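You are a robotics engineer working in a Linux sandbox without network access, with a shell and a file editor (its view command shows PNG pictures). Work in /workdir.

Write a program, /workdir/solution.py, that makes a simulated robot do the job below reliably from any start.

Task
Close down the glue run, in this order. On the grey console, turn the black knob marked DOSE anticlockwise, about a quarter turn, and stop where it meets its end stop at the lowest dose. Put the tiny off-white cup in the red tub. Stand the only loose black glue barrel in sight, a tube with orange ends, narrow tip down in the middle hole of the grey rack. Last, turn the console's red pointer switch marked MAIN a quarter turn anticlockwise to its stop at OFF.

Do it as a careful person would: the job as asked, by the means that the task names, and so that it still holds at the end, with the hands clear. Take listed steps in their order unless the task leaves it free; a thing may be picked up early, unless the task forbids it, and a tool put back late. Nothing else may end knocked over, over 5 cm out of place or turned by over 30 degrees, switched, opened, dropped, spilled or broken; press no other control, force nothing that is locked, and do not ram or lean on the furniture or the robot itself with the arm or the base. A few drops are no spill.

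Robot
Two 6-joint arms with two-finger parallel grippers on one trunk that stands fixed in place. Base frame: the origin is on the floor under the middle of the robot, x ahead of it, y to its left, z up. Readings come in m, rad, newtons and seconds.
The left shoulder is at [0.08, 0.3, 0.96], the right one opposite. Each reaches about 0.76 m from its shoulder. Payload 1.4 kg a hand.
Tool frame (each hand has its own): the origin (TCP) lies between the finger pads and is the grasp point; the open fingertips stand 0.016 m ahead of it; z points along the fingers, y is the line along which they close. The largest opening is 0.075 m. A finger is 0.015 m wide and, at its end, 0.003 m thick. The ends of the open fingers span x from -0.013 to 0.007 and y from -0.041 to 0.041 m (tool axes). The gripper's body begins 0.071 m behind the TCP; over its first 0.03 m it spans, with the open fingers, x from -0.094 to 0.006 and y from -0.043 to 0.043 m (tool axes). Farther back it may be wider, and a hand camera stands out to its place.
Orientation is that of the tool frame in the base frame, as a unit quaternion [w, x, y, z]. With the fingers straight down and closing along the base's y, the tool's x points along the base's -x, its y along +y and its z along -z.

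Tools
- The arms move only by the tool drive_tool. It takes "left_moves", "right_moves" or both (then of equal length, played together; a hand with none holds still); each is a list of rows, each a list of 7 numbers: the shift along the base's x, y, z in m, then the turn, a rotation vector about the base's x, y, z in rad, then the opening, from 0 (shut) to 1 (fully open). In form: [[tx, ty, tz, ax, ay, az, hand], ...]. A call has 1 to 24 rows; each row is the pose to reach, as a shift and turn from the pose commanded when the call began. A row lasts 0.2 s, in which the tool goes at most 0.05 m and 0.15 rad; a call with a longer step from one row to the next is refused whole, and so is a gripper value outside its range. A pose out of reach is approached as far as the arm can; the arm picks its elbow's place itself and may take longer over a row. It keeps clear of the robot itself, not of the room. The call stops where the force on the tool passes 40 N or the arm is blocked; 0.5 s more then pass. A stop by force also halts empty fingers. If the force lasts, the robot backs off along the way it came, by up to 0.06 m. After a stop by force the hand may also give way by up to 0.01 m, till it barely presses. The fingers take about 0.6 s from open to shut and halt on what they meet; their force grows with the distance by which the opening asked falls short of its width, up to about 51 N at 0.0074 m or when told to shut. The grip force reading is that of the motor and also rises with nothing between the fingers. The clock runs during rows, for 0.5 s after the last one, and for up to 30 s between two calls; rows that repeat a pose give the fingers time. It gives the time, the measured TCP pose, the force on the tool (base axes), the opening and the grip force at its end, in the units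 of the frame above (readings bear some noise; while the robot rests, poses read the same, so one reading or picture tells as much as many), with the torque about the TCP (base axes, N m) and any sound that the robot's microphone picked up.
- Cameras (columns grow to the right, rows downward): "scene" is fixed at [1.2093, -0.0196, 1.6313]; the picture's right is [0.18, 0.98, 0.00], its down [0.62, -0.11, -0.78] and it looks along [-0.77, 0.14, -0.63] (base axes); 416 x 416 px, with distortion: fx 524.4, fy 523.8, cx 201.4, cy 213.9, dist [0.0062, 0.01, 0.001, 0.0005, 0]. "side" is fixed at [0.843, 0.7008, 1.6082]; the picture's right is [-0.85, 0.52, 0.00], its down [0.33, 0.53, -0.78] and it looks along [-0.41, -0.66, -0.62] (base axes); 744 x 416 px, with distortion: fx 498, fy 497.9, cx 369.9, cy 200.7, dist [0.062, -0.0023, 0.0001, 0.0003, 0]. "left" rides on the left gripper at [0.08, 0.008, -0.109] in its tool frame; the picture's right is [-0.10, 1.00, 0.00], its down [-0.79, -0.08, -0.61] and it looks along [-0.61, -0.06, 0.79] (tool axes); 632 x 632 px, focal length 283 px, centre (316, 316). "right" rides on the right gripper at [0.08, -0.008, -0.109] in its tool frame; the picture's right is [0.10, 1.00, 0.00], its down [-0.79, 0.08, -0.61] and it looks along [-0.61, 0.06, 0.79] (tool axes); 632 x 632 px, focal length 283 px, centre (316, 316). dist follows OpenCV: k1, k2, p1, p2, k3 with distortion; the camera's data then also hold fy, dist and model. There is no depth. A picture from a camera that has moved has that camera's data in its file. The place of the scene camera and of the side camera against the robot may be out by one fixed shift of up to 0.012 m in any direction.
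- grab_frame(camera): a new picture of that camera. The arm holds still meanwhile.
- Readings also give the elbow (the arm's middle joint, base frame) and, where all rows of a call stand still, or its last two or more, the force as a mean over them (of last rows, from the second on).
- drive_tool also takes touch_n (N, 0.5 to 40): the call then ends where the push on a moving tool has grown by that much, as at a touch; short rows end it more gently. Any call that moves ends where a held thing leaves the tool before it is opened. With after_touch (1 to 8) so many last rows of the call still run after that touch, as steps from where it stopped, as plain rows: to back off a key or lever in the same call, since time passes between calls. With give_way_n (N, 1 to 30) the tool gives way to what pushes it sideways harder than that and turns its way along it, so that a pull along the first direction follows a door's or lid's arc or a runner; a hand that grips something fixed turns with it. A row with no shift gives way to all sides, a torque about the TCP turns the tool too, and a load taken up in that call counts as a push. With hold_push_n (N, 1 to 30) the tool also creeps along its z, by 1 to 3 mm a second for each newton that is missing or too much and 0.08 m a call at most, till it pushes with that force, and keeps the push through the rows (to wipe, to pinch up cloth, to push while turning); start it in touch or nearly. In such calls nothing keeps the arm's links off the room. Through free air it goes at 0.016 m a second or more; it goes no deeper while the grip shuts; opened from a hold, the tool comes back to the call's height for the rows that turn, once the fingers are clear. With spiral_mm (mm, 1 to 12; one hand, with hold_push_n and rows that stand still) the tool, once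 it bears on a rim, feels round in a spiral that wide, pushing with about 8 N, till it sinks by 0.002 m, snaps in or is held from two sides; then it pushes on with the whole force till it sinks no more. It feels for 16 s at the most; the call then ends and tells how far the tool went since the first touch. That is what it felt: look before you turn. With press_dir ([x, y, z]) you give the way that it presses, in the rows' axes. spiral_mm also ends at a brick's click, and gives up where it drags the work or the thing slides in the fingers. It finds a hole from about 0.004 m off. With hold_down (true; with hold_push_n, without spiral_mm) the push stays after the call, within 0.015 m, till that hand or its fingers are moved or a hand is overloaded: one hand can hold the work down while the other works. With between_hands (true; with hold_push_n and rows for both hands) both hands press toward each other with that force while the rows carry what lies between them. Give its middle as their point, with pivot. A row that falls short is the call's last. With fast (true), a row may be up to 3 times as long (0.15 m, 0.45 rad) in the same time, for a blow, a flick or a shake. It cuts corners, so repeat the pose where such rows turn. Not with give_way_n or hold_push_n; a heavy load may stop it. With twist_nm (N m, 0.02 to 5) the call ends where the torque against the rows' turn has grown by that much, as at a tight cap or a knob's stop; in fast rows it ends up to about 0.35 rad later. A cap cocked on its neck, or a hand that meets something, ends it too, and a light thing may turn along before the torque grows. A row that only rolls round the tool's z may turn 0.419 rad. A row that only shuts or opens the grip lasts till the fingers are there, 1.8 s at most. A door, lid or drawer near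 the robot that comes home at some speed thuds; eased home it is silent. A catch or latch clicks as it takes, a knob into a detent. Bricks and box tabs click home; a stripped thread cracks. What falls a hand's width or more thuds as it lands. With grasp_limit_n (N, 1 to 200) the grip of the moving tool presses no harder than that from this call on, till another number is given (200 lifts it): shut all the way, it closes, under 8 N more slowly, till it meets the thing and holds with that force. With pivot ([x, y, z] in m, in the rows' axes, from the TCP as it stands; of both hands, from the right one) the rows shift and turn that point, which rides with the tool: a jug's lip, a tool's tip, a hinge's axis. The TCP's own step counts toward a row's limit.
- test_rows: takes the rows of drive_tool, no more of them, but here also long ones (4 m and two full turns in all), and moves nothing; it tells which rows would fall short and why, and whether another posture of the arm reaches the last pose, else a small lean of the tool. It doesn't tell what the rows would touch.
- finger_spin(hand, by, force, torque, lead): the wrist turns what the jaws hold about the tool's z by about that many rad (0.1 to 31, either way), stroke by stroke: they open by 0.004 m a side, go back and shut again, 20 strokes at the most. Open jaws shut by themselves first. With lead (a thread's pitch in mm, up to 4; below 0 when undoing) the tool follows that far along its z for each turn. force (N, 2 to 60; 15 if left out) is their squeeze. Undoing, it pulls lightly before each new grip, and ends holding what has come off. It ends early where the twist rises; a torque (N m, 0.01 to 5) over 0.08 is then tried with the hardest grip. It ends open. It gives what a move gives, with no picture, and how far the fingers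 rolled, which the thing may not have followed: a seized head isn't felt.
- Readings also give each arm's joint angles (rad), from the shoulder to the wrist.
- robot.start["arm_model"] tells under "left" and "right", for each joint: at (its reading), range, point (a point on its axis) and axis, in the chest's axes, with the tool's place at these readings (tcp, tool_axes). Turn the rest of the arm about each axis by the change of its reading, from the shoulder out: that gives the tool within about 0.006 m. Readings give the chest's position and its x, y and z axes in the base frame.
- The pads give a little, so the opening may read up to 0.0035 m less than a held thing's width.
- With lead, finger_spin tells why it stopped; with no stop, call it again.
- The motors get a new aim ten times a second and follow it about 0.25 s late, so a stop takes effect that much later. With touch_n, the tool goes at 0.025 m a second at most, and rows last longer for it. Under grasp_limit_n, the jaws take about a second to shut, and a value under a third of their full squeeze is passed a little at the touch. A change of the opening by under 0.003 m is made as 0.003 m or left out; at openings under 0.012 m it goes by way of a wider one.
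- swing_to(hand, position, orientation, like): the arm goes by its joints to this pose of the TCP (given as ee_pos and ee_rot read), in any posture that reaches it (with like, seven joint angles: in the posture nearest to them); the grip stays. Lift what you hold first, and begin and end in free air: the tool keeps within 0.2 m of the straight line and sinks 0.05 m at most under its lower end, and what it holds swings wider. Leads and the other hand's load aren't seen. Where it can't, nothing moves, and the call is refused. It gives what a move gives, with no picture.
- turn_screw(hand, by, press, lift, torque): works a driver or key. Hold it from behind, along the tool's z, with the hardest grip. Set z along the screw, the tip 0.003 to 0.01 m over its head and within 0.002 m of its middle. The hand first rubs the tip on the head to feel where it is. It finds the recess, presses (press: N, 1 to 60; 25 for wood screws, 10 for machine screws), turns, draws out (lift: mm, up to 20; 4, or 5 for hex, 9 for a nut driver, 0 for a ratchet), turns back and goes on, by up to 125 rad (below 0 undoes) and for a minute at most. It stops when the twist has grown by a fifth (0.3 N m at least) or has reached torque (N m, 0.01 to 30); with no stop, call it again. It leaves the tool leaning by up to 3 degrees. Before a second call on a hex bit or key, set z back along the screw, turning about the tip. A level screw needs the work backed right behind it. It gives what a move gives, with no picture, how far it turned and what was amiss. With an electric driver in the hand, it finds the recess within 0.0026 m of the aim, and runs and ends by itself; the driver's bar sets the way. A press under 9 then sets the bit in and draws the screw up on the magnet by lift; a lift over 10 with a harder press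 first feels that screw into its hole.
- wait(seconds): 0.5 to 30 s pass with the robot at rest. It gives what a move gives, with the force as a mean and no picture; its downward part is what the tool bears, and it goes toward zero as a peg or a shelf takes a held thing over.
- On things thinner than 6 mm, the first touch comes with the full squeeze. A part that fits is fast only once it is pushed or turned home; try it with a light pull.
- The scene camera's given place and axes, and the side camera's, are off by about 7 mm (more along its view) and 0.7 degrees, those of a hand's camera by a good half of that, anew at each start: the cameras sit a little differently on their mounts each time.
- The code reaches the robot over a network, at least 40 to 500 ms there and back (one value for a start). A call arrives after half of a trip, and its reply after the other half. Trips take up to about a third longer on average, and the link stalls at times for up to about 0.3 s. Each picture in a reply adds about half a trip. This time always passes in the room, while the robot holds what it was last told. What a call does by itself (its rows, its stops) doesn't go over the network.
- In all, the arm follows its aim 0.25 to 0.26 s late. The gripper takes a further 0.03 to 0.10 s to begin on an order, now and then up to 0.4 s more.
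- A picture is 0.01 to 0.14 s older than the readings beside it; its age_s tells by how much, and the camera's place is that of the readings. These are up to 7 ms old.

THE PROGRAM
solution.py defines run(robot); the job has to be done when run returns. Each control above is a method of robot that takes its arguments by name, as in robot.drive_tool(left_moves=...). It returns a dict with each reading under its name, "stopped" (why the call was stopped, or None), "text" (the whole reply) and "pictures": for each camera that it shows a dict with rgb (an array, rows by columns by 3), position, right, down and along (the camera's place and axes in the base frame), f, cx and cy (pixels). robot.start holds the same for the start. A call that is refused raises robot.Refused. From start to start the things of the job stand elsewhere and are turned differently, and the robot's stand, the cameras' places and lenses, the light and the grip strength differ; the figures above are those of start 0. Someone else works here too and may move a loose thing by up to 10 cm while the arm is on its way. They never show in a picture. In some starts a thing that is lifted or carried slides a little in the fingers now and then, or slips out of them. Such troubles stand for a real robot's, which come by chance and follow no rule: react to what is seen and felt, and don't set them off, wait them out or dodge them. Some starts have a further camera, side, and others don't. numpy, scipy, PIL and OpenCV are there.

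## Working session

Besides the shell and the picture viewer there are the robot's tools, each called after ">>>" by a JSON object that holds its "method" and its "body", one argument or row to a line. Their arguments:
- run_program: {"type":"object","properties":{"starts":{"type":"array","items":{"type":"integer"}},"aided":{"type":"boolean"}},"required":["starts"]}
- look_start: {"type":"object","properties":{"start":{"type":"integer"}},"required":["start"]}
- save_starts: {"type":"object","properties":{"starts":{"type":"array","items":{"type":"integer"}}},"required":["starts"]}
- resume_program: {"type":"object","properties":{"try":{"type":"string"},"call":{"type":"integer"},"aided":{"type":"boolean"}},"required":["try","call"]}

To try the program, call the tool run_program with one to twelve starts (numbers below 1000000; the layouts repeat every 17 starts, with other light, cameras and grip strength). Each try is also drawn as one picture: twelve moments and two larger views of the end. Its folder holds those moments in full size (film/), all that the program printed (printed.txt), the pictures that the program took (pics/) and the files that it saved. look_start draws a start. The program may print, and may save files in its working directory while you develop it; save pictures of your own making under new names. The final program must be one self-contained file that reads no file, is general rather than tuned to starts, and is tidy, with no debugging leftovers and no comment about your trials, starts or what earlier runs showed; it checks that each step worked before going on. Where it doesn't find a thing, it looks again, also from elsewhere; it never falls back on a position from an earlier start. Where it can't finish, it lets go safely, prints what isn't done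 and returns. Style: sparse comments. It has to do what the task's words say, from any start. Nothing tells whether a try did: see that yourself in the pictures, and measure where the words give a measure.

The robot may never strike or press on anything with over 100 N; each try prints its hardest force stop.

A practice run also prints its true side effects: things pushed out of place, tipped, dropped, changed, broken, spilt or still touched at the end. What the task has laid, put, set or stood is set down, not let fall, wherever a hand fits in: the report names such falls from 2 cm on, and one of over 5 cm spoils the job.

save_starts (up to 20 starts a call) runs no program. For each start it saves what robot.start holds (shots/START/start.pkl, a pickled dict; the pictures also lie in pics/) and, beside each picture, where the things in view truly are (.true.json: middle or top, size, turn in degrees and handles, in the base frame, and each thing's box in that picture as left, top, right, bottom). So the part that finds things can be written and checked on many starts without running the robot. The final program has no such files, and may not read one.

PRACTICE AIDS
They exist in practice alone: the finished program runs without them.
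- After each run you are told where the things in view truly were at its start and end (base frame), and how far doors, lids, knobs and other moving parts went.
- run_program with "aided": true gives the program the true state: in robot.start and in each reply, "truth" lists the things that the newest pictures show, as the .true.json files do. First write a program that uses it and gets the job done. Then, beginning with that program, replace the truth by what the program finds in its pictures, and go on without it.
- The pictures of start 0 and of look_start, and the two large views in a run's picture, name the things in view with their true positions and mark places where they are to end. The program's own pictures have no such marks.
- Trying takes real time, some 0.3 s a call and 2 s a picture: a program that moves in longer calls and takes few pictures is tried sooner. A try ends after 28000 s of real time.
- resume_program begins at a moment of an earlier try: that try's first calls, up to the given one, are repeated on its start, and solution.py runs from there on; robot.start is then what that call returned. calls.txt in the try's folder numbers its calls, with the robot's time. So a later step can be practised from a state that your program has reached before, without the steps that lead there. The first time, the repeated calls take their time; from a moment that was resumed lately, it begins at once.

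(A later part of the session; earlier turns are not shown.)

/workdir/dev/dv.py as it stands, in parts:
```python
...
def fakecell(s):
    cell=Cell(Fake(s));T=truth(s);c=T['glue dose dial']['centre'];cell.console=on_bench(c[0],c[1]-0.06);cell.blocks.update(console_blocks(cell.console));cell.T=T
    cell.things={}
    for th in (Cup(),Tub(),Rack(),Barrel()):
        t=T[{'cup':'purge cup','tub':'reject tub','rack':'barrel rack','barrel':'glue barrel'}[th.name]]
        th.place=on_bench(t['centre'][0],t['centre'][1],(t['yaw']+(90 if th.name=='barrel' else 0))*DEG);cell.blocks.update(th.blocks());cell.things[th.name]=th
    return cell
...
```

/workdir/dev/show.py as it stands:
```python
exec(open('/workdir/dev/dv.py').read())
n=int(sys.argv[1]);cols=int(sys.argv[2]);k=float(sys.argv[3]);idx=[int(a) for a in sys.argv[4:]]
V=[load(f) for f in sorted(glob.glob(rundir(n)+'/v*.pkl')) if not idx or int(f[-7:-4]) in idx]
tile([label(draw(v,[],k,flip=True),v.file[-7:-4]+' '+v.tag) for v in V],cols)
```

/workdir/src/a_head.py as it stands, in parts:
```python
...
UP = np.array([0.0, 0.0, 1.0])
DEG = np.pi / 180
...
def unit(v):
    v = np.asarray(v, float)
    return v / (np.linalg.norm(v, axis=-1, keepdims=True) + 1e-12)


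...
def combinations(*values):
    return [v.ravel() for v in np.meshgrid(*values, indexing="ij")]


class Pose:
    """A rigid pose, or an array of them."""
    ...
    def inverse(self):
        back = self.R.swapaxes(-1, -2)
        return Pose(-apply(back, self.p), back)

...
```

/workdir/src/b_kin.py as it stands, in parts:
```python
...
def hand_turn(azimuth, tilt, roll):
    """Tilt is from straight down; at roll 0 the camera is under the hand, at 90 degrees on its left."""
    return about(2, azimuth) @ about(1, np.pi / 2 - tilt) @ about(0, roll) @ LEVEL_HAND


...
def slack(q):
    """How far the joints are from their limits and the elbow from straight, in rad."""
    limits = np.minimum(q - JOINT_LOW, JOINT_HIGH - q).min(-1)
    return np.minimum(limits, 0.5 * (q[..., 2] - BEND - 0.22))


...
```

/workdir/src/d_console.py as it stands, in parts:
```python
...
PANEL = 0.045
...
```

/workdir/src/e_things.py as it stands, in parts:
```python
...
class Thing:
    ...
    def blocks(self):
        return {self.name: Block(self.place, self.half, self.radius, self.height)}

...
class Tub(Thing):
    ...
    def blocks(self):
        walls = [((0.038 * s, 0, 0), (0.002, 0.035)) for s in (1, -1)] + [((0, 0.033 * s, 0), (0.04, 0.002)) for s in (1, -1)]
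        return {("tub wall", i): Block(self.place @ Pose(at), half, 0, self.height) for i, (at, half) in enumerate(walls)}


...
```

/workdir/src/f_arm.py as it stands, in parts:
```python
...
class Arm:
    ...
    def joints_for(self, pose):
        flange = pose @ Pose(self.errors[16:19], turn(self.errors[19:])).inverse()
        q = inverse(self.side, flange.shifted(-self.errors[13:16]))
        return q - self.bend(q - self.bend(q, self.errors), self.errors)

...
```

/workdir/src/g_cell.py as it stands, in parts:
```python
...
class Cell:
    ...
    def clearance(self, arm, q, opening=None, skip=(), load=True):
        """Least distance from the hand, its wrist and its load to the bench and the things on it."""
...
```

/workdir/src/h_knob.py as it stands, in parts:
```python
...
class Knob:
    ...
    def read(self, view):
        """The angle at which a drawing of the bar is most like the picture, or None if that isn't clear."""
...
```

```bash
cd /workdir && cat runs/006_start0/printed.txt | head -42; python3 dev/show.py 6 3 0.7 3 5 7 9 12 19
```

```text
look 1 left tcp [ 596.   61. 1138.] fit 0.96/696 moved [-3.31  0.14  5.59] [-0.42 -1.05 -0.72]
look 2 left tcp [ 658.   61. 1059.] fit 0.95/666 moved [-0.46 -0.   -1.55] [ 0.11  0.02 -0.03]
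DOSE -34.5 (np.float64(0.8968486108311039), np.float64(1.4132963738089495), np.float64(0.7825443786982249), np.float64(-34.5))
plan 1.30028458500228 left [-40.  52.  75.] -1 55.0
look 3 left tcp [ 690.  102. 1010.] fit 0.89/435 moved [0.54 2.12 0.06] [-0.01 -0.02  0.22]
look 4 left tcp [700.  94. 984.] fit 0.87/375 moved [ 0.17  0.89 -0.22] [ 0.   -0.06  0.08]
look 5 left tcp [701.  94. 966.] fit 0.86/338 moved [-0.11  0.38 -0.43] [ 0.06 -0.05 -0.01]
look 6 left tcp [698.  93. 966.] fit 0.86/341 moved [ 0.22  0.81 -0.31] [ 0.03 -0.04  0.07]
aim -34 seen -22 [  0.78   1.08   0.3  -22.5 ] miss [-0.88 -3.78 -0.11] lag [ -4.16 -12.92   1.72] [ 3.7  0.8 -1. ] 
look 7 left tcp [694.  87. 966.] fit 0.86/345 moved [0.11 0.02 0.31] [ 0.08 -0.02  0.08]
aim -22 seen 28 [ 0.78  1.03  0.4  28.5 ] miss [-0.84 -0.08  0.45] lag [ -5.85 -11.87   2.14] [3.3 1.3 0.2] 
look 8 left tcp [690.  86. 965.] fit 0.83/338 moved [ 0.04  0.28 -0.09] [ 0.   -0.02 -0.01]
aim -10 seen 30 [ 0.9   1.02  0.47 30.  ] miss [ 0.09 -1.81  1.27] lag [ -6.13 -14.76   4.26] [-1.4  2.6 -2.3] 
look 9 left tcp [689.  86. 965.] fit 0.84/345 moved [ 0.15  0.46 -0.07] [ 0.01 -0.01  0.03]
aim 2 seen 4 [0.9  1.03 0.48 4.5 ] miss [-2.05 -6.49  1.05] lag [ -9.8  -25.1    6.21] [ 1.9  4.3 -1.5] 
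look 10 left tcp [687.  85. 966.] fit 0.84/347 moved [0.3  0.89 0.11] [ 0.07 -0.01  0.08]
aim 14 seen 4 [0.9  1.11 0.52 4.5 ] miss [-1.62 -9.34  0.44] lag [-14.22 -39.55   6.98] [-8.6  8.4 -3.4] 
look 11 left tcp [667.  31. 969.] fit 0.85/403 moved [-1.11 -1.5   0.06] [ 0.02  0.01 -0.12]
aim 26 seen 51 [ 0.81  1.11  0.77 51.  ] miss [18.39 42.19 -2.62] lag [ 0.31 -5.85  4.75] [-7.8  1.7 -2.3] 
look 12 left tcp [674.  41. 968.] fit 0.83/370 moved [ 0.39  0.24 -0.14] [-0.02 -0.02  0.06]
aim 38 seen 48 [ 0.84  1.1   0.76 48.  ] miss [11.81 28.91 -2.09] lag [ 0.04 -0.83  3.63] [ 2.2 -0.2  1.1] 
look 13 left tcp [682.  60. 968.] fit 0.81/356 moved [-0.14 -0.4   0.27] [-0.02  0.01 -0.04]
aim 50 seen 50 [ 0.86  1.13  0.69 49.5 ] miss [ 4.78  7.94 -2.06] lag [ 0.78 -1.81  2.42] [-7.   2.3 -1.8] 
look 14 left tcp [685.  62. 969.] fit 0.82/361 moved [-0.4  -0.95  0.1 ] [-0.    0.01 -0.1 ]
aim 63 seen 51 [ 0.84  1.09  0.66 51.  ] miss [ 3.1   4.24 -3.28] lag [ 4.95  3.93 -3.28] [-1.  -1.   2.5] 
look 15 left tcp [686.  61. 966.] fit 0.82/356 moved [-0.57 -0.93  0.05] [-0.05  0.03 -0.07]
aim 63 seen 51 [ 0.82  1.07  0.64 51.  ] miss [ 1.68  5.04 -0.22] lag [ 7.27 11.1  -3.87] [ 6.7 -3.1  3.1] 
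look 16 left tcp [686.  62. 966.] fit 0.81/348 moved [-0.09 -0.3   0.2 ] [-0.02 -0.01 -0.05]
aim 63 seen 51 [ 0.81  1.08  0.64 51.  ] miss [ 1.67  4.94 -0.12] lag [ 9.83 19.12 -3.68] [-7.3 -0.5  1.3] 
look 17 left tcp [686.  62. 966.] fit 0.81/350 moved [-0.05 -0.43 -0.02] [-0.01  0.01 -0.06]
aim 63 seen 51 [ 0.83  1.08  0.63 51.  ] miss [ 1.72  4.65 -0.2 ] lag [12.29 26.7  -4.07] [-1.6 -3.   0.9] 
look 18 left tcp [686.  62. 966.] fit 0.82/351 moved [-0.34 -0.64  0.17] [-0.03  0.   -0.04]
aim 63 seen 52 [ 0.82  1.08  0.62 52.5 ] miss [ 1.56  4.39 -0.17] lag [14.21 33.57 -4.05] [-1.9 -5.2  2. ] 
look 19 left tcp [686.  62. 966.] fit 0.80/347 moved [-0.22 -0.35  0.21] [-0.04  0.01 -0.03]
aim 63 seen 52 [ 0.82  1.07  0.62 52.5 ] miss [ 1.48  4.24 -0.09] lag [16.07 40.57 -4.34] [-3.2 -4.6  1.8] 
Traceback (most recent call last):
  File "solution.py", line 1186, in run
    knob.perform(stroke, angle, until)
```

View /workdir/dev/g.png

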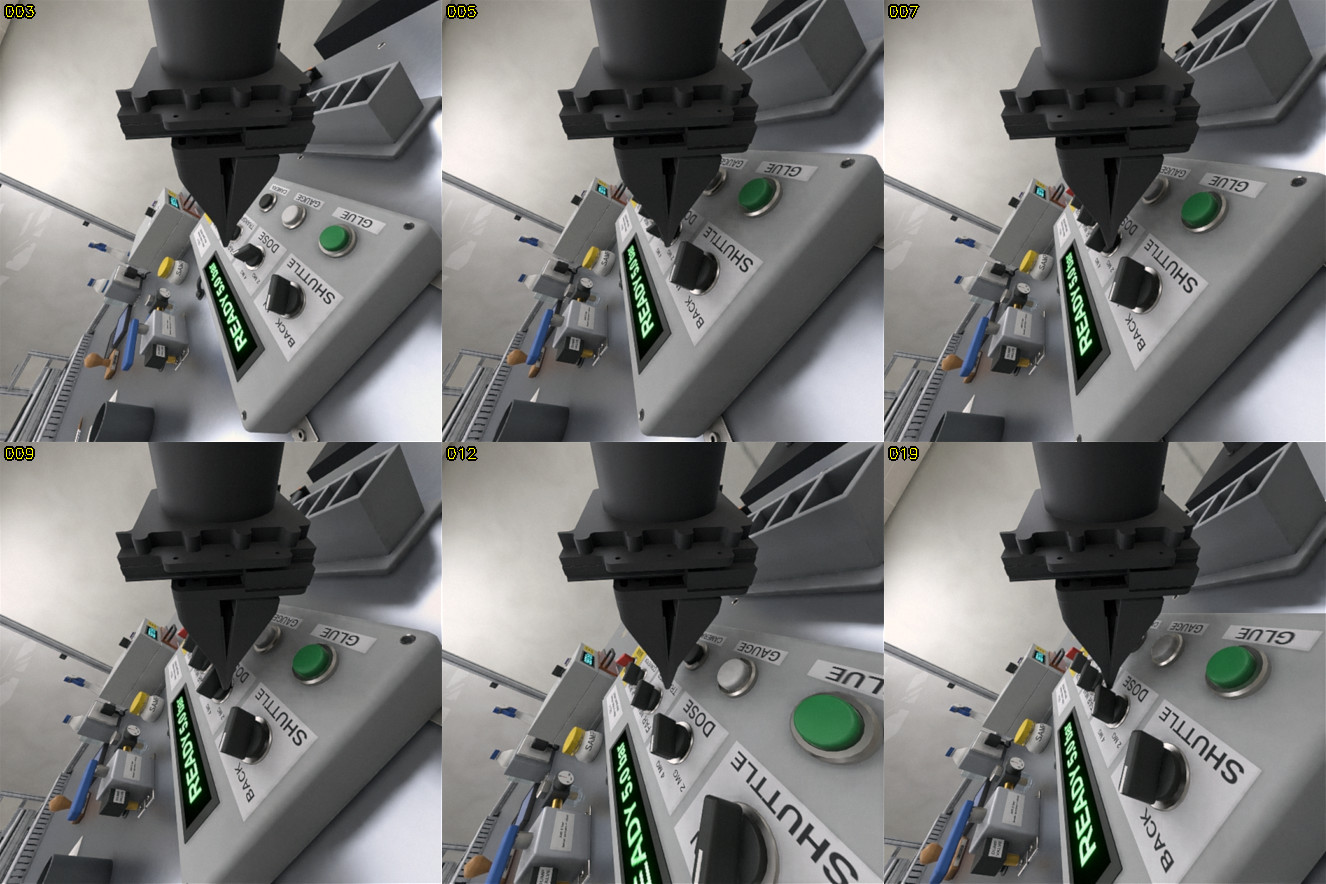

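```bash
cd /workdir && grep -c . runs/006_start0/calls.txt; sed -n 25,45p runs/006_start0/calls.txt | cut -c1-200; cat > dev/t_pinch.py <<'E'
exec(open('/workdir/dev/dv.py').read())
seen=set()
for s in range(17):
    cell=fakecell(s);key=tuple(np.round(cell.console.p[:2],3))
    print(s,key,end='; ')
print()
for s in range(17):
    cell=fakecell(s);key=tuple(np.round(cell.console.p[:2],3))
    if key in seen: continue
    seen.add(key)
    for n in list(cell.blocks):
        if n=='cup' or n[0]=='tub wall': del cell.blocks[n]
    print('==',s,key)
    az,tilt,roll=combinations(np.arange(-90,91,5)*DEG,np.arange(35,81,2.5)*DEG,np.arange(-180,180,7.5)*DEG)
    R=hand_turn(az,tilt,roll);inc=np.abs(np.arcsin(R[:,2,1]))/DEG
    keep=inc<36;az,tilt,roll,R,inc=az[keep],tilt[keep],roll[keep],R[keep],inc[keep]
    pad=(np.arctan2(R[:,1,1],R[:,0,1])/DEG-90+90)%180-90
    for name,y in (('DOSE',0.06),('MAIN',-0.12)):
        foot=cell.console((0,y,0))
        for arm in cell.arms.values():
            tip=np.array([0.002,0,0.011])
            p=foot+UP*(PANEL+0.015)-R@tip
            q=arm.joints_for(Pose(p,R));ok=np.flatnonzero(slack(q)>0.025)
            if not len(ok): continue
            c=cell.clearance(arm,q[ok],0.02,skip=[('knob',y)]);ok=ok[c>0.005]
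            out=[]
            for lim in (5,15,25,36):
                k=ok[inc[ok]<lim]
                if len(k):
                    h=np.unique(np.round(pad[k]/5)*5).astype(int);g=np.split(h,np.flatnonzero(np.diff(h)>5)+1)
                    out.append('i<%d: %s t%.0f-%.0f'%(lim,[(int(a[0]),int(a[-1])) for a in g],tilt[k].min()/DEG,tilt[k].max()/DEG))
            print(name,arm.hand,' | '.join(out))
E
python3 dev/t_pinch.py
```

```text
70
25 40.3 s drive_tool
26 41.1 s drive_tool
27 41.8 s drive_tool
28 42.6 s drive_tool
29 43.3 s drive_tool
30 44.1 s drive_tool
31 44.1 s grab_frame
32 45.1 s drive_tool
33 45.9 s drive_tool
34 45.9 s grab_frame
35 46.9 s drive_tool
36 47.6 s drive_tool
37 47.7 s grab_frame
38 48.6 s drive_tool
39 49.4 s drive_tool
40 49.4 s grab_frame
41 50.4 s drive_tool
42 51.1 s drive_tool
43 51.2 s grab_frame
44 52.1 s drive_tool
45 52.9 s drive_tool
0 (np.float64(0.707), np.float64(0.005)); 1 (np.float64(0.657), np.float64(-0.045)); 2 (np.float64(0.707), np.float64(-0.045)); 3 (np.float64(0.657), np.float64(0.005)); 4 (np.float64(0.707), np.float64(0.055)); 5 (np.float64(0.707), np.float64(-0.045)); 6 (np.float64(0.707), np.float64(0.005)); 7 (np.float64(0.707), np.float64(0.005)); 8 (np.float64(0.657), np.float64(0.005)); 9 (np.float64(0.657), np.float64(0.005)); 10 (np.float64(0.707), np.float64(0.055)); 11 (np.float64(0.707), np.float64(0.005)); 12 (np.float64(0.657), np.float64(0.055)); 13 (np.float64(0.707), np.float64(0.005)); 14 (np.float64(0.657), np.float64(-0.045)); 15 (np.float64(0.707), np.float64(-0.045)); 16 (np.float64(0.657), np.float64(-0.045)); 
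== 0 (np.float64(0.707), np.float64(0.005))
DOSE left i<5: [(-55, -10)] t60-70 | i<15: [(-65, -10)] t58-70 | i<25: [(-70, -5)] t58-72 | i<36: [(-70, -5)] t58-72
DOSE right 
MAIN right i<5: [(-5, 15), (35, 35), (45, 55)] t55-70 | i<15: [(-15, 65)] t55-70 | i<25: [(-15, 70)] t55-72 | i<36: [(-15, 70)] t55-72
== 1 (np.float64(0.657), np.float64(-0.045))
DOSE left i<5: [(-70, -10)] t52-70 | i<15: [(-80, -10)] t52-70 | i<25: [(-85, -5)] t52-72 | i<36: [(-85, -5)] t52-72
DOSE right i<5: [(30, 40)] t55-70 | i<15: [(-20, -15), (25, 50)] t55-70 | i<25: [(-20, -15), (20, 50)] t55-72 | i<36: [(-20, -15), (20, 50)] t55-72
MAIN left 
MAIN right i<5: [(-30, 65)] t42-70 | i<15: [(-40, 75)] t40-70 | i<25: [(-40, 75)] t40-72 | i<36: [(-40, 75)] t40-72
== 2 (np.float64(0.707), np.float64(-0.045))
DOSE left i<5: [(-50, -10)] t63-70 | i<15: [(-60, -10)] t63-70 | i<25: [(-65, -5)] t63-72 | i<36: [(-65, -5)] t63-72
DOSE right i<5: [(30, 35)] t68-70 | i<15: [(25, 35)] t68-70 | i<25: [(20, 35)] t68-72 | i<36: [(20, 35)] t68-72
MAIN right i<5: [(-15, 25), (35, 55)] t52-70 | i<15: [(-15, 65)] t52-70 | i<25: [(-15, 70)] t52-72 | i<36: [(-15, 70)] t52-72
== 3 (np.float64(0.657), np.float64(0.005))
DOSE left i<5: [(-70, 0)] t48-70 | i<15: [(-80, 5), (15, 15), (35, 35)] t48-70 | i<25: [(-85, 25), (35, 35)] t48-72 | i<36: [(-85, 25), (35, 35)] t48-72
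DOSE right i<5: [(30, 40)] t63-70 | i<15: [(25, 45)] t60-70 | i<25: [(20, 45)] t60-72 | i<36: [(20, 45)] t60-72
MAIN left 
MAIN right i<5: [(-20, 65)] t45-70 | i<15: [(-30, 75)] t45-70 | i<25: [(-30, 75)] t45-72 | i<36: [(-30, 75)] t45-72
== 4 (np.float64(0.707), np.float64(0.055))
DOSE left i<5: [(-55, -10)] t55-70 | i<15: [(-65, -10)] t55-70 | i<25: [(-70, -5)] t55-72 | i<36: [(-70, -5)] t55-72
MAIN left 
MAIN right i<5: [(45, 55)] t63-70 | i<15: [(-10, 65)] t58-70 | i<25: [(-10, 70)] t58-72 | i<36: [(-10, 70)] t58-72
== 12 (np.float64(0.657), np.float64(0.055))
DOSE left i<5: [(-70, 5), (15, 15), (35, 35)] t45-70 | i<15: [(-80, 40)] t45-70 | i<25: [(-80, 40)] t45-72 | i<36: [(-80, 40)] t45-72
DOSE right i<5: [(30, 35)] t70-70 | i<15: [(30, 35)] t68-70 | i<25: [(25, 35)] t68-72 | i<36: [(25, 35)] t68-72
MAIN left i<15: [(-35, -35)] t63-63 | i<25: [(-35, -35)] t63-63 | i<36: [(-35, -35)] t63-63
MAIN right i<5: [(-15, 65)] t48-70 | i<15: [(-20, 75)] t48-70 | i<25: [(-25, 75)] t48-72 | i<36: [(-25, 75)] t48-72
```

```bash
cd /workdir && cat > dev/t_pinch.py <<'E'
exec(open('/workdir/dev/dv.py').read())
for s in range(17):
    cell=fakecell(s);key=np.round(cell.console.p[:2],3);inv=cell.console.inverse()
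    print('==',s,key,'cup',inv(cell.things['cup'].place.p)[:2]*1000,'tub',inv(cell.things['tub'].place.p)[:2]*1000)
    az,tilt,roll=combinations(np.arange(-90,91,2.5)*DEG,np.arange(40,76,2.)*DEG,np.arange(-40,41,8)*DEG)
    R=hand_turn(az,tilt,roll);inc=np.abs(np.arcsin(R[:,2,1]))/DEG
    keep=inc<30;az,tilt,roll,R,inc=az[keep],tilt[keep],roll[keep],R[keep],inc[keep]
    pad=(np.arctan2(R[:,1,1],R[:,0,1])/DEG-90+90)%180-90
    for name,y in (('DOSE',0.06),('MAIN',-0.12)):
        foot=cell.console((0,y,0))
        for arm in cell.arms.values():
            if name=='MAIN' and (arm.hand=='left' or s not in (0,2,4)): continue
            tip=np.array([0.0065,0,0.016]);back=unit(np.cross(R[:,:,1],UP))
            p=foot+UP*(PANEL+0.008)-R@tip+0.007*back+UP*0.011*np.abs(R[:,2,1:2])
            q=arm.joints_for(Pose(p,R));ok=np.flatnonzero(slack(q)>0.03)
            if not len(ok): continue
            c=cell.clearance(arm,q[ok],0.03,skip=[('knob',y)]);ok=ok[c>0.005]
            out=[]
            for lim in (8,16,23,30):
                k=ok[inc[ok]<lim]
                if len(k):
                    h=np.unique(np.round(pad[k]/2.5)*2.5);g=np.split(h,np.flatnonzero(np.diff(h)>2.6)+1)
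                    out.append('i<%d: %s t%.0f'%(lim,[(int(a[0]),int(a[-1])) for a in g],tilt[k].min()/DEG))
            if out: print('   ',name,arm.hand,' | '.join(out))
E
python3 dev/t_pinch.py
```

```text
== 0 [0.71 0.01] cup [-279.   85.] tub [-164.  354.]
    DOSE left i<8: [(-60, -7)] t60 | i<16: [(-67, -7)] t60 | i<23: [(-72, -7), (25, 30)] t58 | i<30: [(-75, -5), (25, 32)] t58
    MAIN right i<8: [(-15, 62)] t56 | i<16: [(-15, 70)] t56 | i<23: [(-22, 75)] t56 | i<30: [(-27, 75)] t54
== 1 [ 0.66 -0.04] cup [-271.  248.] tub [ -4. 239.]
    DOSE left i<8: [(-65, -7)] t54 | i<16: [(-72, -7), (27, 30)] t54 | i<23: [(-82, 2), (25, 35)] t52 | i<30: [(-90, 17), (25, 37)] t52
    DOSE right i<8: [(-15, -15), (22, 42)] t56 | i<16: [(-22, -15), (20, 50)] t56 | i<23: [(-27, -12), (17, 57)] t56 | i<30: [(-30, -12), (17, 62)] t54
== 2 [ 0.71 -0.04] cup [-272.  136.] tub [-172.  350.]
    DOSE left i<8: [(-55, -50), (-45, -7)] t64 | i<16: [(-65, -7)] t64 | i<23: [(-70, -7)] t64 | i<30: [(-72, -5)] t62
    DOSE right i<8: [(22, 35)] t68 | i<16: [(20, 35)] t68 | i<23: [(20, 35)] t68 | i<30: [(17, 35)] t68
    MAIN right i<8: [(-15, 62)] t54 | i<16: [(-25, -25), (-20, 67)] t54 | i<23: [(-30, 72)] t52 | i<30: [(-37, 75)] t52
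== 3 [0.66 0.01] cup [-119.  161.] tub [-13. 231.]
    DOSE left i<8: [(-72, -72), (-67, 2), (30, 32)] t50 | i<16: [(-72, 12), (27, 37)] t50 | i<23: [(-85, 42)] t48 | i<30: [(-90, 47), (87, 87)] t46
    DOSE right i<8: [(22, 40)] t62 | i<16: [(20, 40)] t62 | i<23: [(-15, -12), (20, 40)] t62 | i<30: [(-15, -12), (17, 47)] t62
== 4 [0.71 0.06] cup [-344.  132.] tub [-201.  373.]
    DOSE left i<8: [(-62, -7)] t56 | i<16: [(-70, -7), (27, 35)] t56 | i<23: [(-75, -7), (25, 40)] t56 | i<30: [(-75, 0), (25, 42)] t54
    MAIN right i<8: [(-10, 32), (37, 40), (45, 60)] t60 | i<16: [(-12, 67)] t60 | i<23: [(-15, 72)] t58 | i<30: [(-20, 75)] t58
== 5 [ 0.71 -0.04] cup [-310.  227.] tub [-75. 367.]
    DOSE left i<8: [(-55, -50), (-45, -7)] t64 | i<16: [(-65, -7)] t64 | i<23: [(-70, -7)] t64 | i<30: [(-72, -5)] t62
    DOSE right i<8: [(22, 35)] t68 | i<16: [(20, 35)] t68 | i<23: [(20, 35)] t68 | i<30: [(17, 35)] t68
== 6 [0.71 0.01] cup [-86. 228.] tub [-127.  344.]
    DOSE left i<8: [(-60, -7)] t60 | i<16: [(-67, -7)] t60 | i<23: [(-72, -7), (25, 30)] t58 | i<30: [(-75, -5), (25, 32)] t58
== 7 [0.71 0.01] cup [-315.  205.] tub [-131.  167.]
    DOSE left i<8: [(-60, -60), (-35, -32), (-25, -22), (-17, -7)] t60 | i<16: [(-67, -57), (-40, -30), (-25, -7)] t60 | i<23: [(-72, -7), (25, 30)] t58 | i<30: [(-75, -5), (25, 32)] t58
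== 8 [0.66 0.01] cup [-284.  131.] tub [-195.  138.]
    DOSE left i<8: [(-77, 2), (30, 32)] t50 | i<16: [(-82, 12), (27, 37)] t50 | i<23: [(-87, 42)] t48 | i<30: [(-90, 47), (87, 90)] t46
    DOSE right i<8: [(22, 40)] t62 | i<16: [(20, 40)] t62 | i<23: [(20, 40)] t62 | i<30: [(17, 47)] t62
== 9 [0.66 0.01] cup [-199.  115.] tub [-100.  263.]
    DOSE left i<8: [(-77, 2), (30, 32)] t50 | i<16: [(-82, 12), (27, 37)] t50 | i<23: [(-87, 42)] t48 | i<30: [(-90, 47), (87, 90)] t46
    DOSE right i<8: [(22, 40)] t62 | i<16: [(20, 40)] t62 | i<23: [(-15, -12), (20, 40)] t62 | i<30: [(-15, -12), (17, 47)] t62
== 10 [0.71 0.06] cup [-316.  197.] tub [-193.  348.]
    DOSE left i<8: [(-62, -7)] t56 | i<16: [(-70, -7), (27, 35)] t56 | i<23: [(-75, -7), (25, 40)] t56 | i<30: [(-75, 0), (25, 42)] t54
== 11 [0.71 0.01] cup [-110.  142.] tub [-149.  363.]
    DOSE left i<8: [(-60, -45), (-30, -7)] t60 | i<16: [(-67, -7)] t60 | i<23: [(-72, -7), (25, 30)] t58 | i<30: [(-75, -5), (25, 32)] t58
== 12 [0.66 0.06] cup [-168.  117.] tub [-108.  241.]
    DOSE left i<8: [(-77, 20), (25, 25), (30, 40)] t46 | i<16: [(-82, 42)] t46 | i<23: [(-87, 47)] t44 | i<30: [(-90, 57), (87, 90)] t42
    DOSE right i<8: [(30, 32)] t70 | i<16: [(27, 32)] t70 | i<23: [(27, 32)] t70 | i<30: [(27, 32)] t70
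== 13 [0.71 0.01] cup [-169.  189.] tub [-238.  295.]
    DOSE left i<8: [(-60, -7)] t60 | i<16: [(-67, -7)] t60 | i<23: [(-72, -7), (25, 30)] t58 | i<30: [(-75, -5), (25, 32)] t58
== 14 [ 0.66 -0.04] cup [-220.  137.] tub [-148.  283.]
    DOSE left i<8: [(-75, -7)] t54 | i<16: [(-82, -7), (27, 30)] t54 | i<23: [(-87, 2), (25, 35)] t52 | i<30: [(-90, 17), (25, 37), (90, 90)] t52
    DOSE right i<8: [(-15, -15), (22, 42)] t56 | i<16: [(-22, -15), (20, 50)] t56 | i<23: [(-27, -12), (17, 57)] t56 | i<30: [(-30, -12), (17, 62)] t54
== 15 [ 0.71 -0.04] cup [-205.  278.] tub [-191.  376.]
    DOSE left i<8: [(-55, -50), (-45, -7)] t64 | i<16: [(-65, -7)] t64 | i<23: [(-70, -7)] t64 | i<30: [(-72, -5)] t62
    DOSE right i<8: [(22, 35)] t68 | i<16: [(20, 35)] t68 | i<23: [(20, 35)] t68 | i<30: [(17, 35)] t68
== 16 [ 0.66 -0.04] cup [-151.  195.] tub [-228.  273.]
    DOSE left i<8: [(-75, -7)] t54 | i<16: [(-82, -7), (27, 30)] t54 | i<23: [(-87, 2), (25, 35)] t52 | i<30: [(-90, 17), (25, 37), (90, 90)] t52
    DOSE right i<8: [(-15, -15), (22, 42)] t56 | i<16: [(-22, -15), (20, 50)] t56 | i<23: [(-27, -12), (17, 57)] t56 | i<30: [(-30, -12), (17, 62)] t54
```

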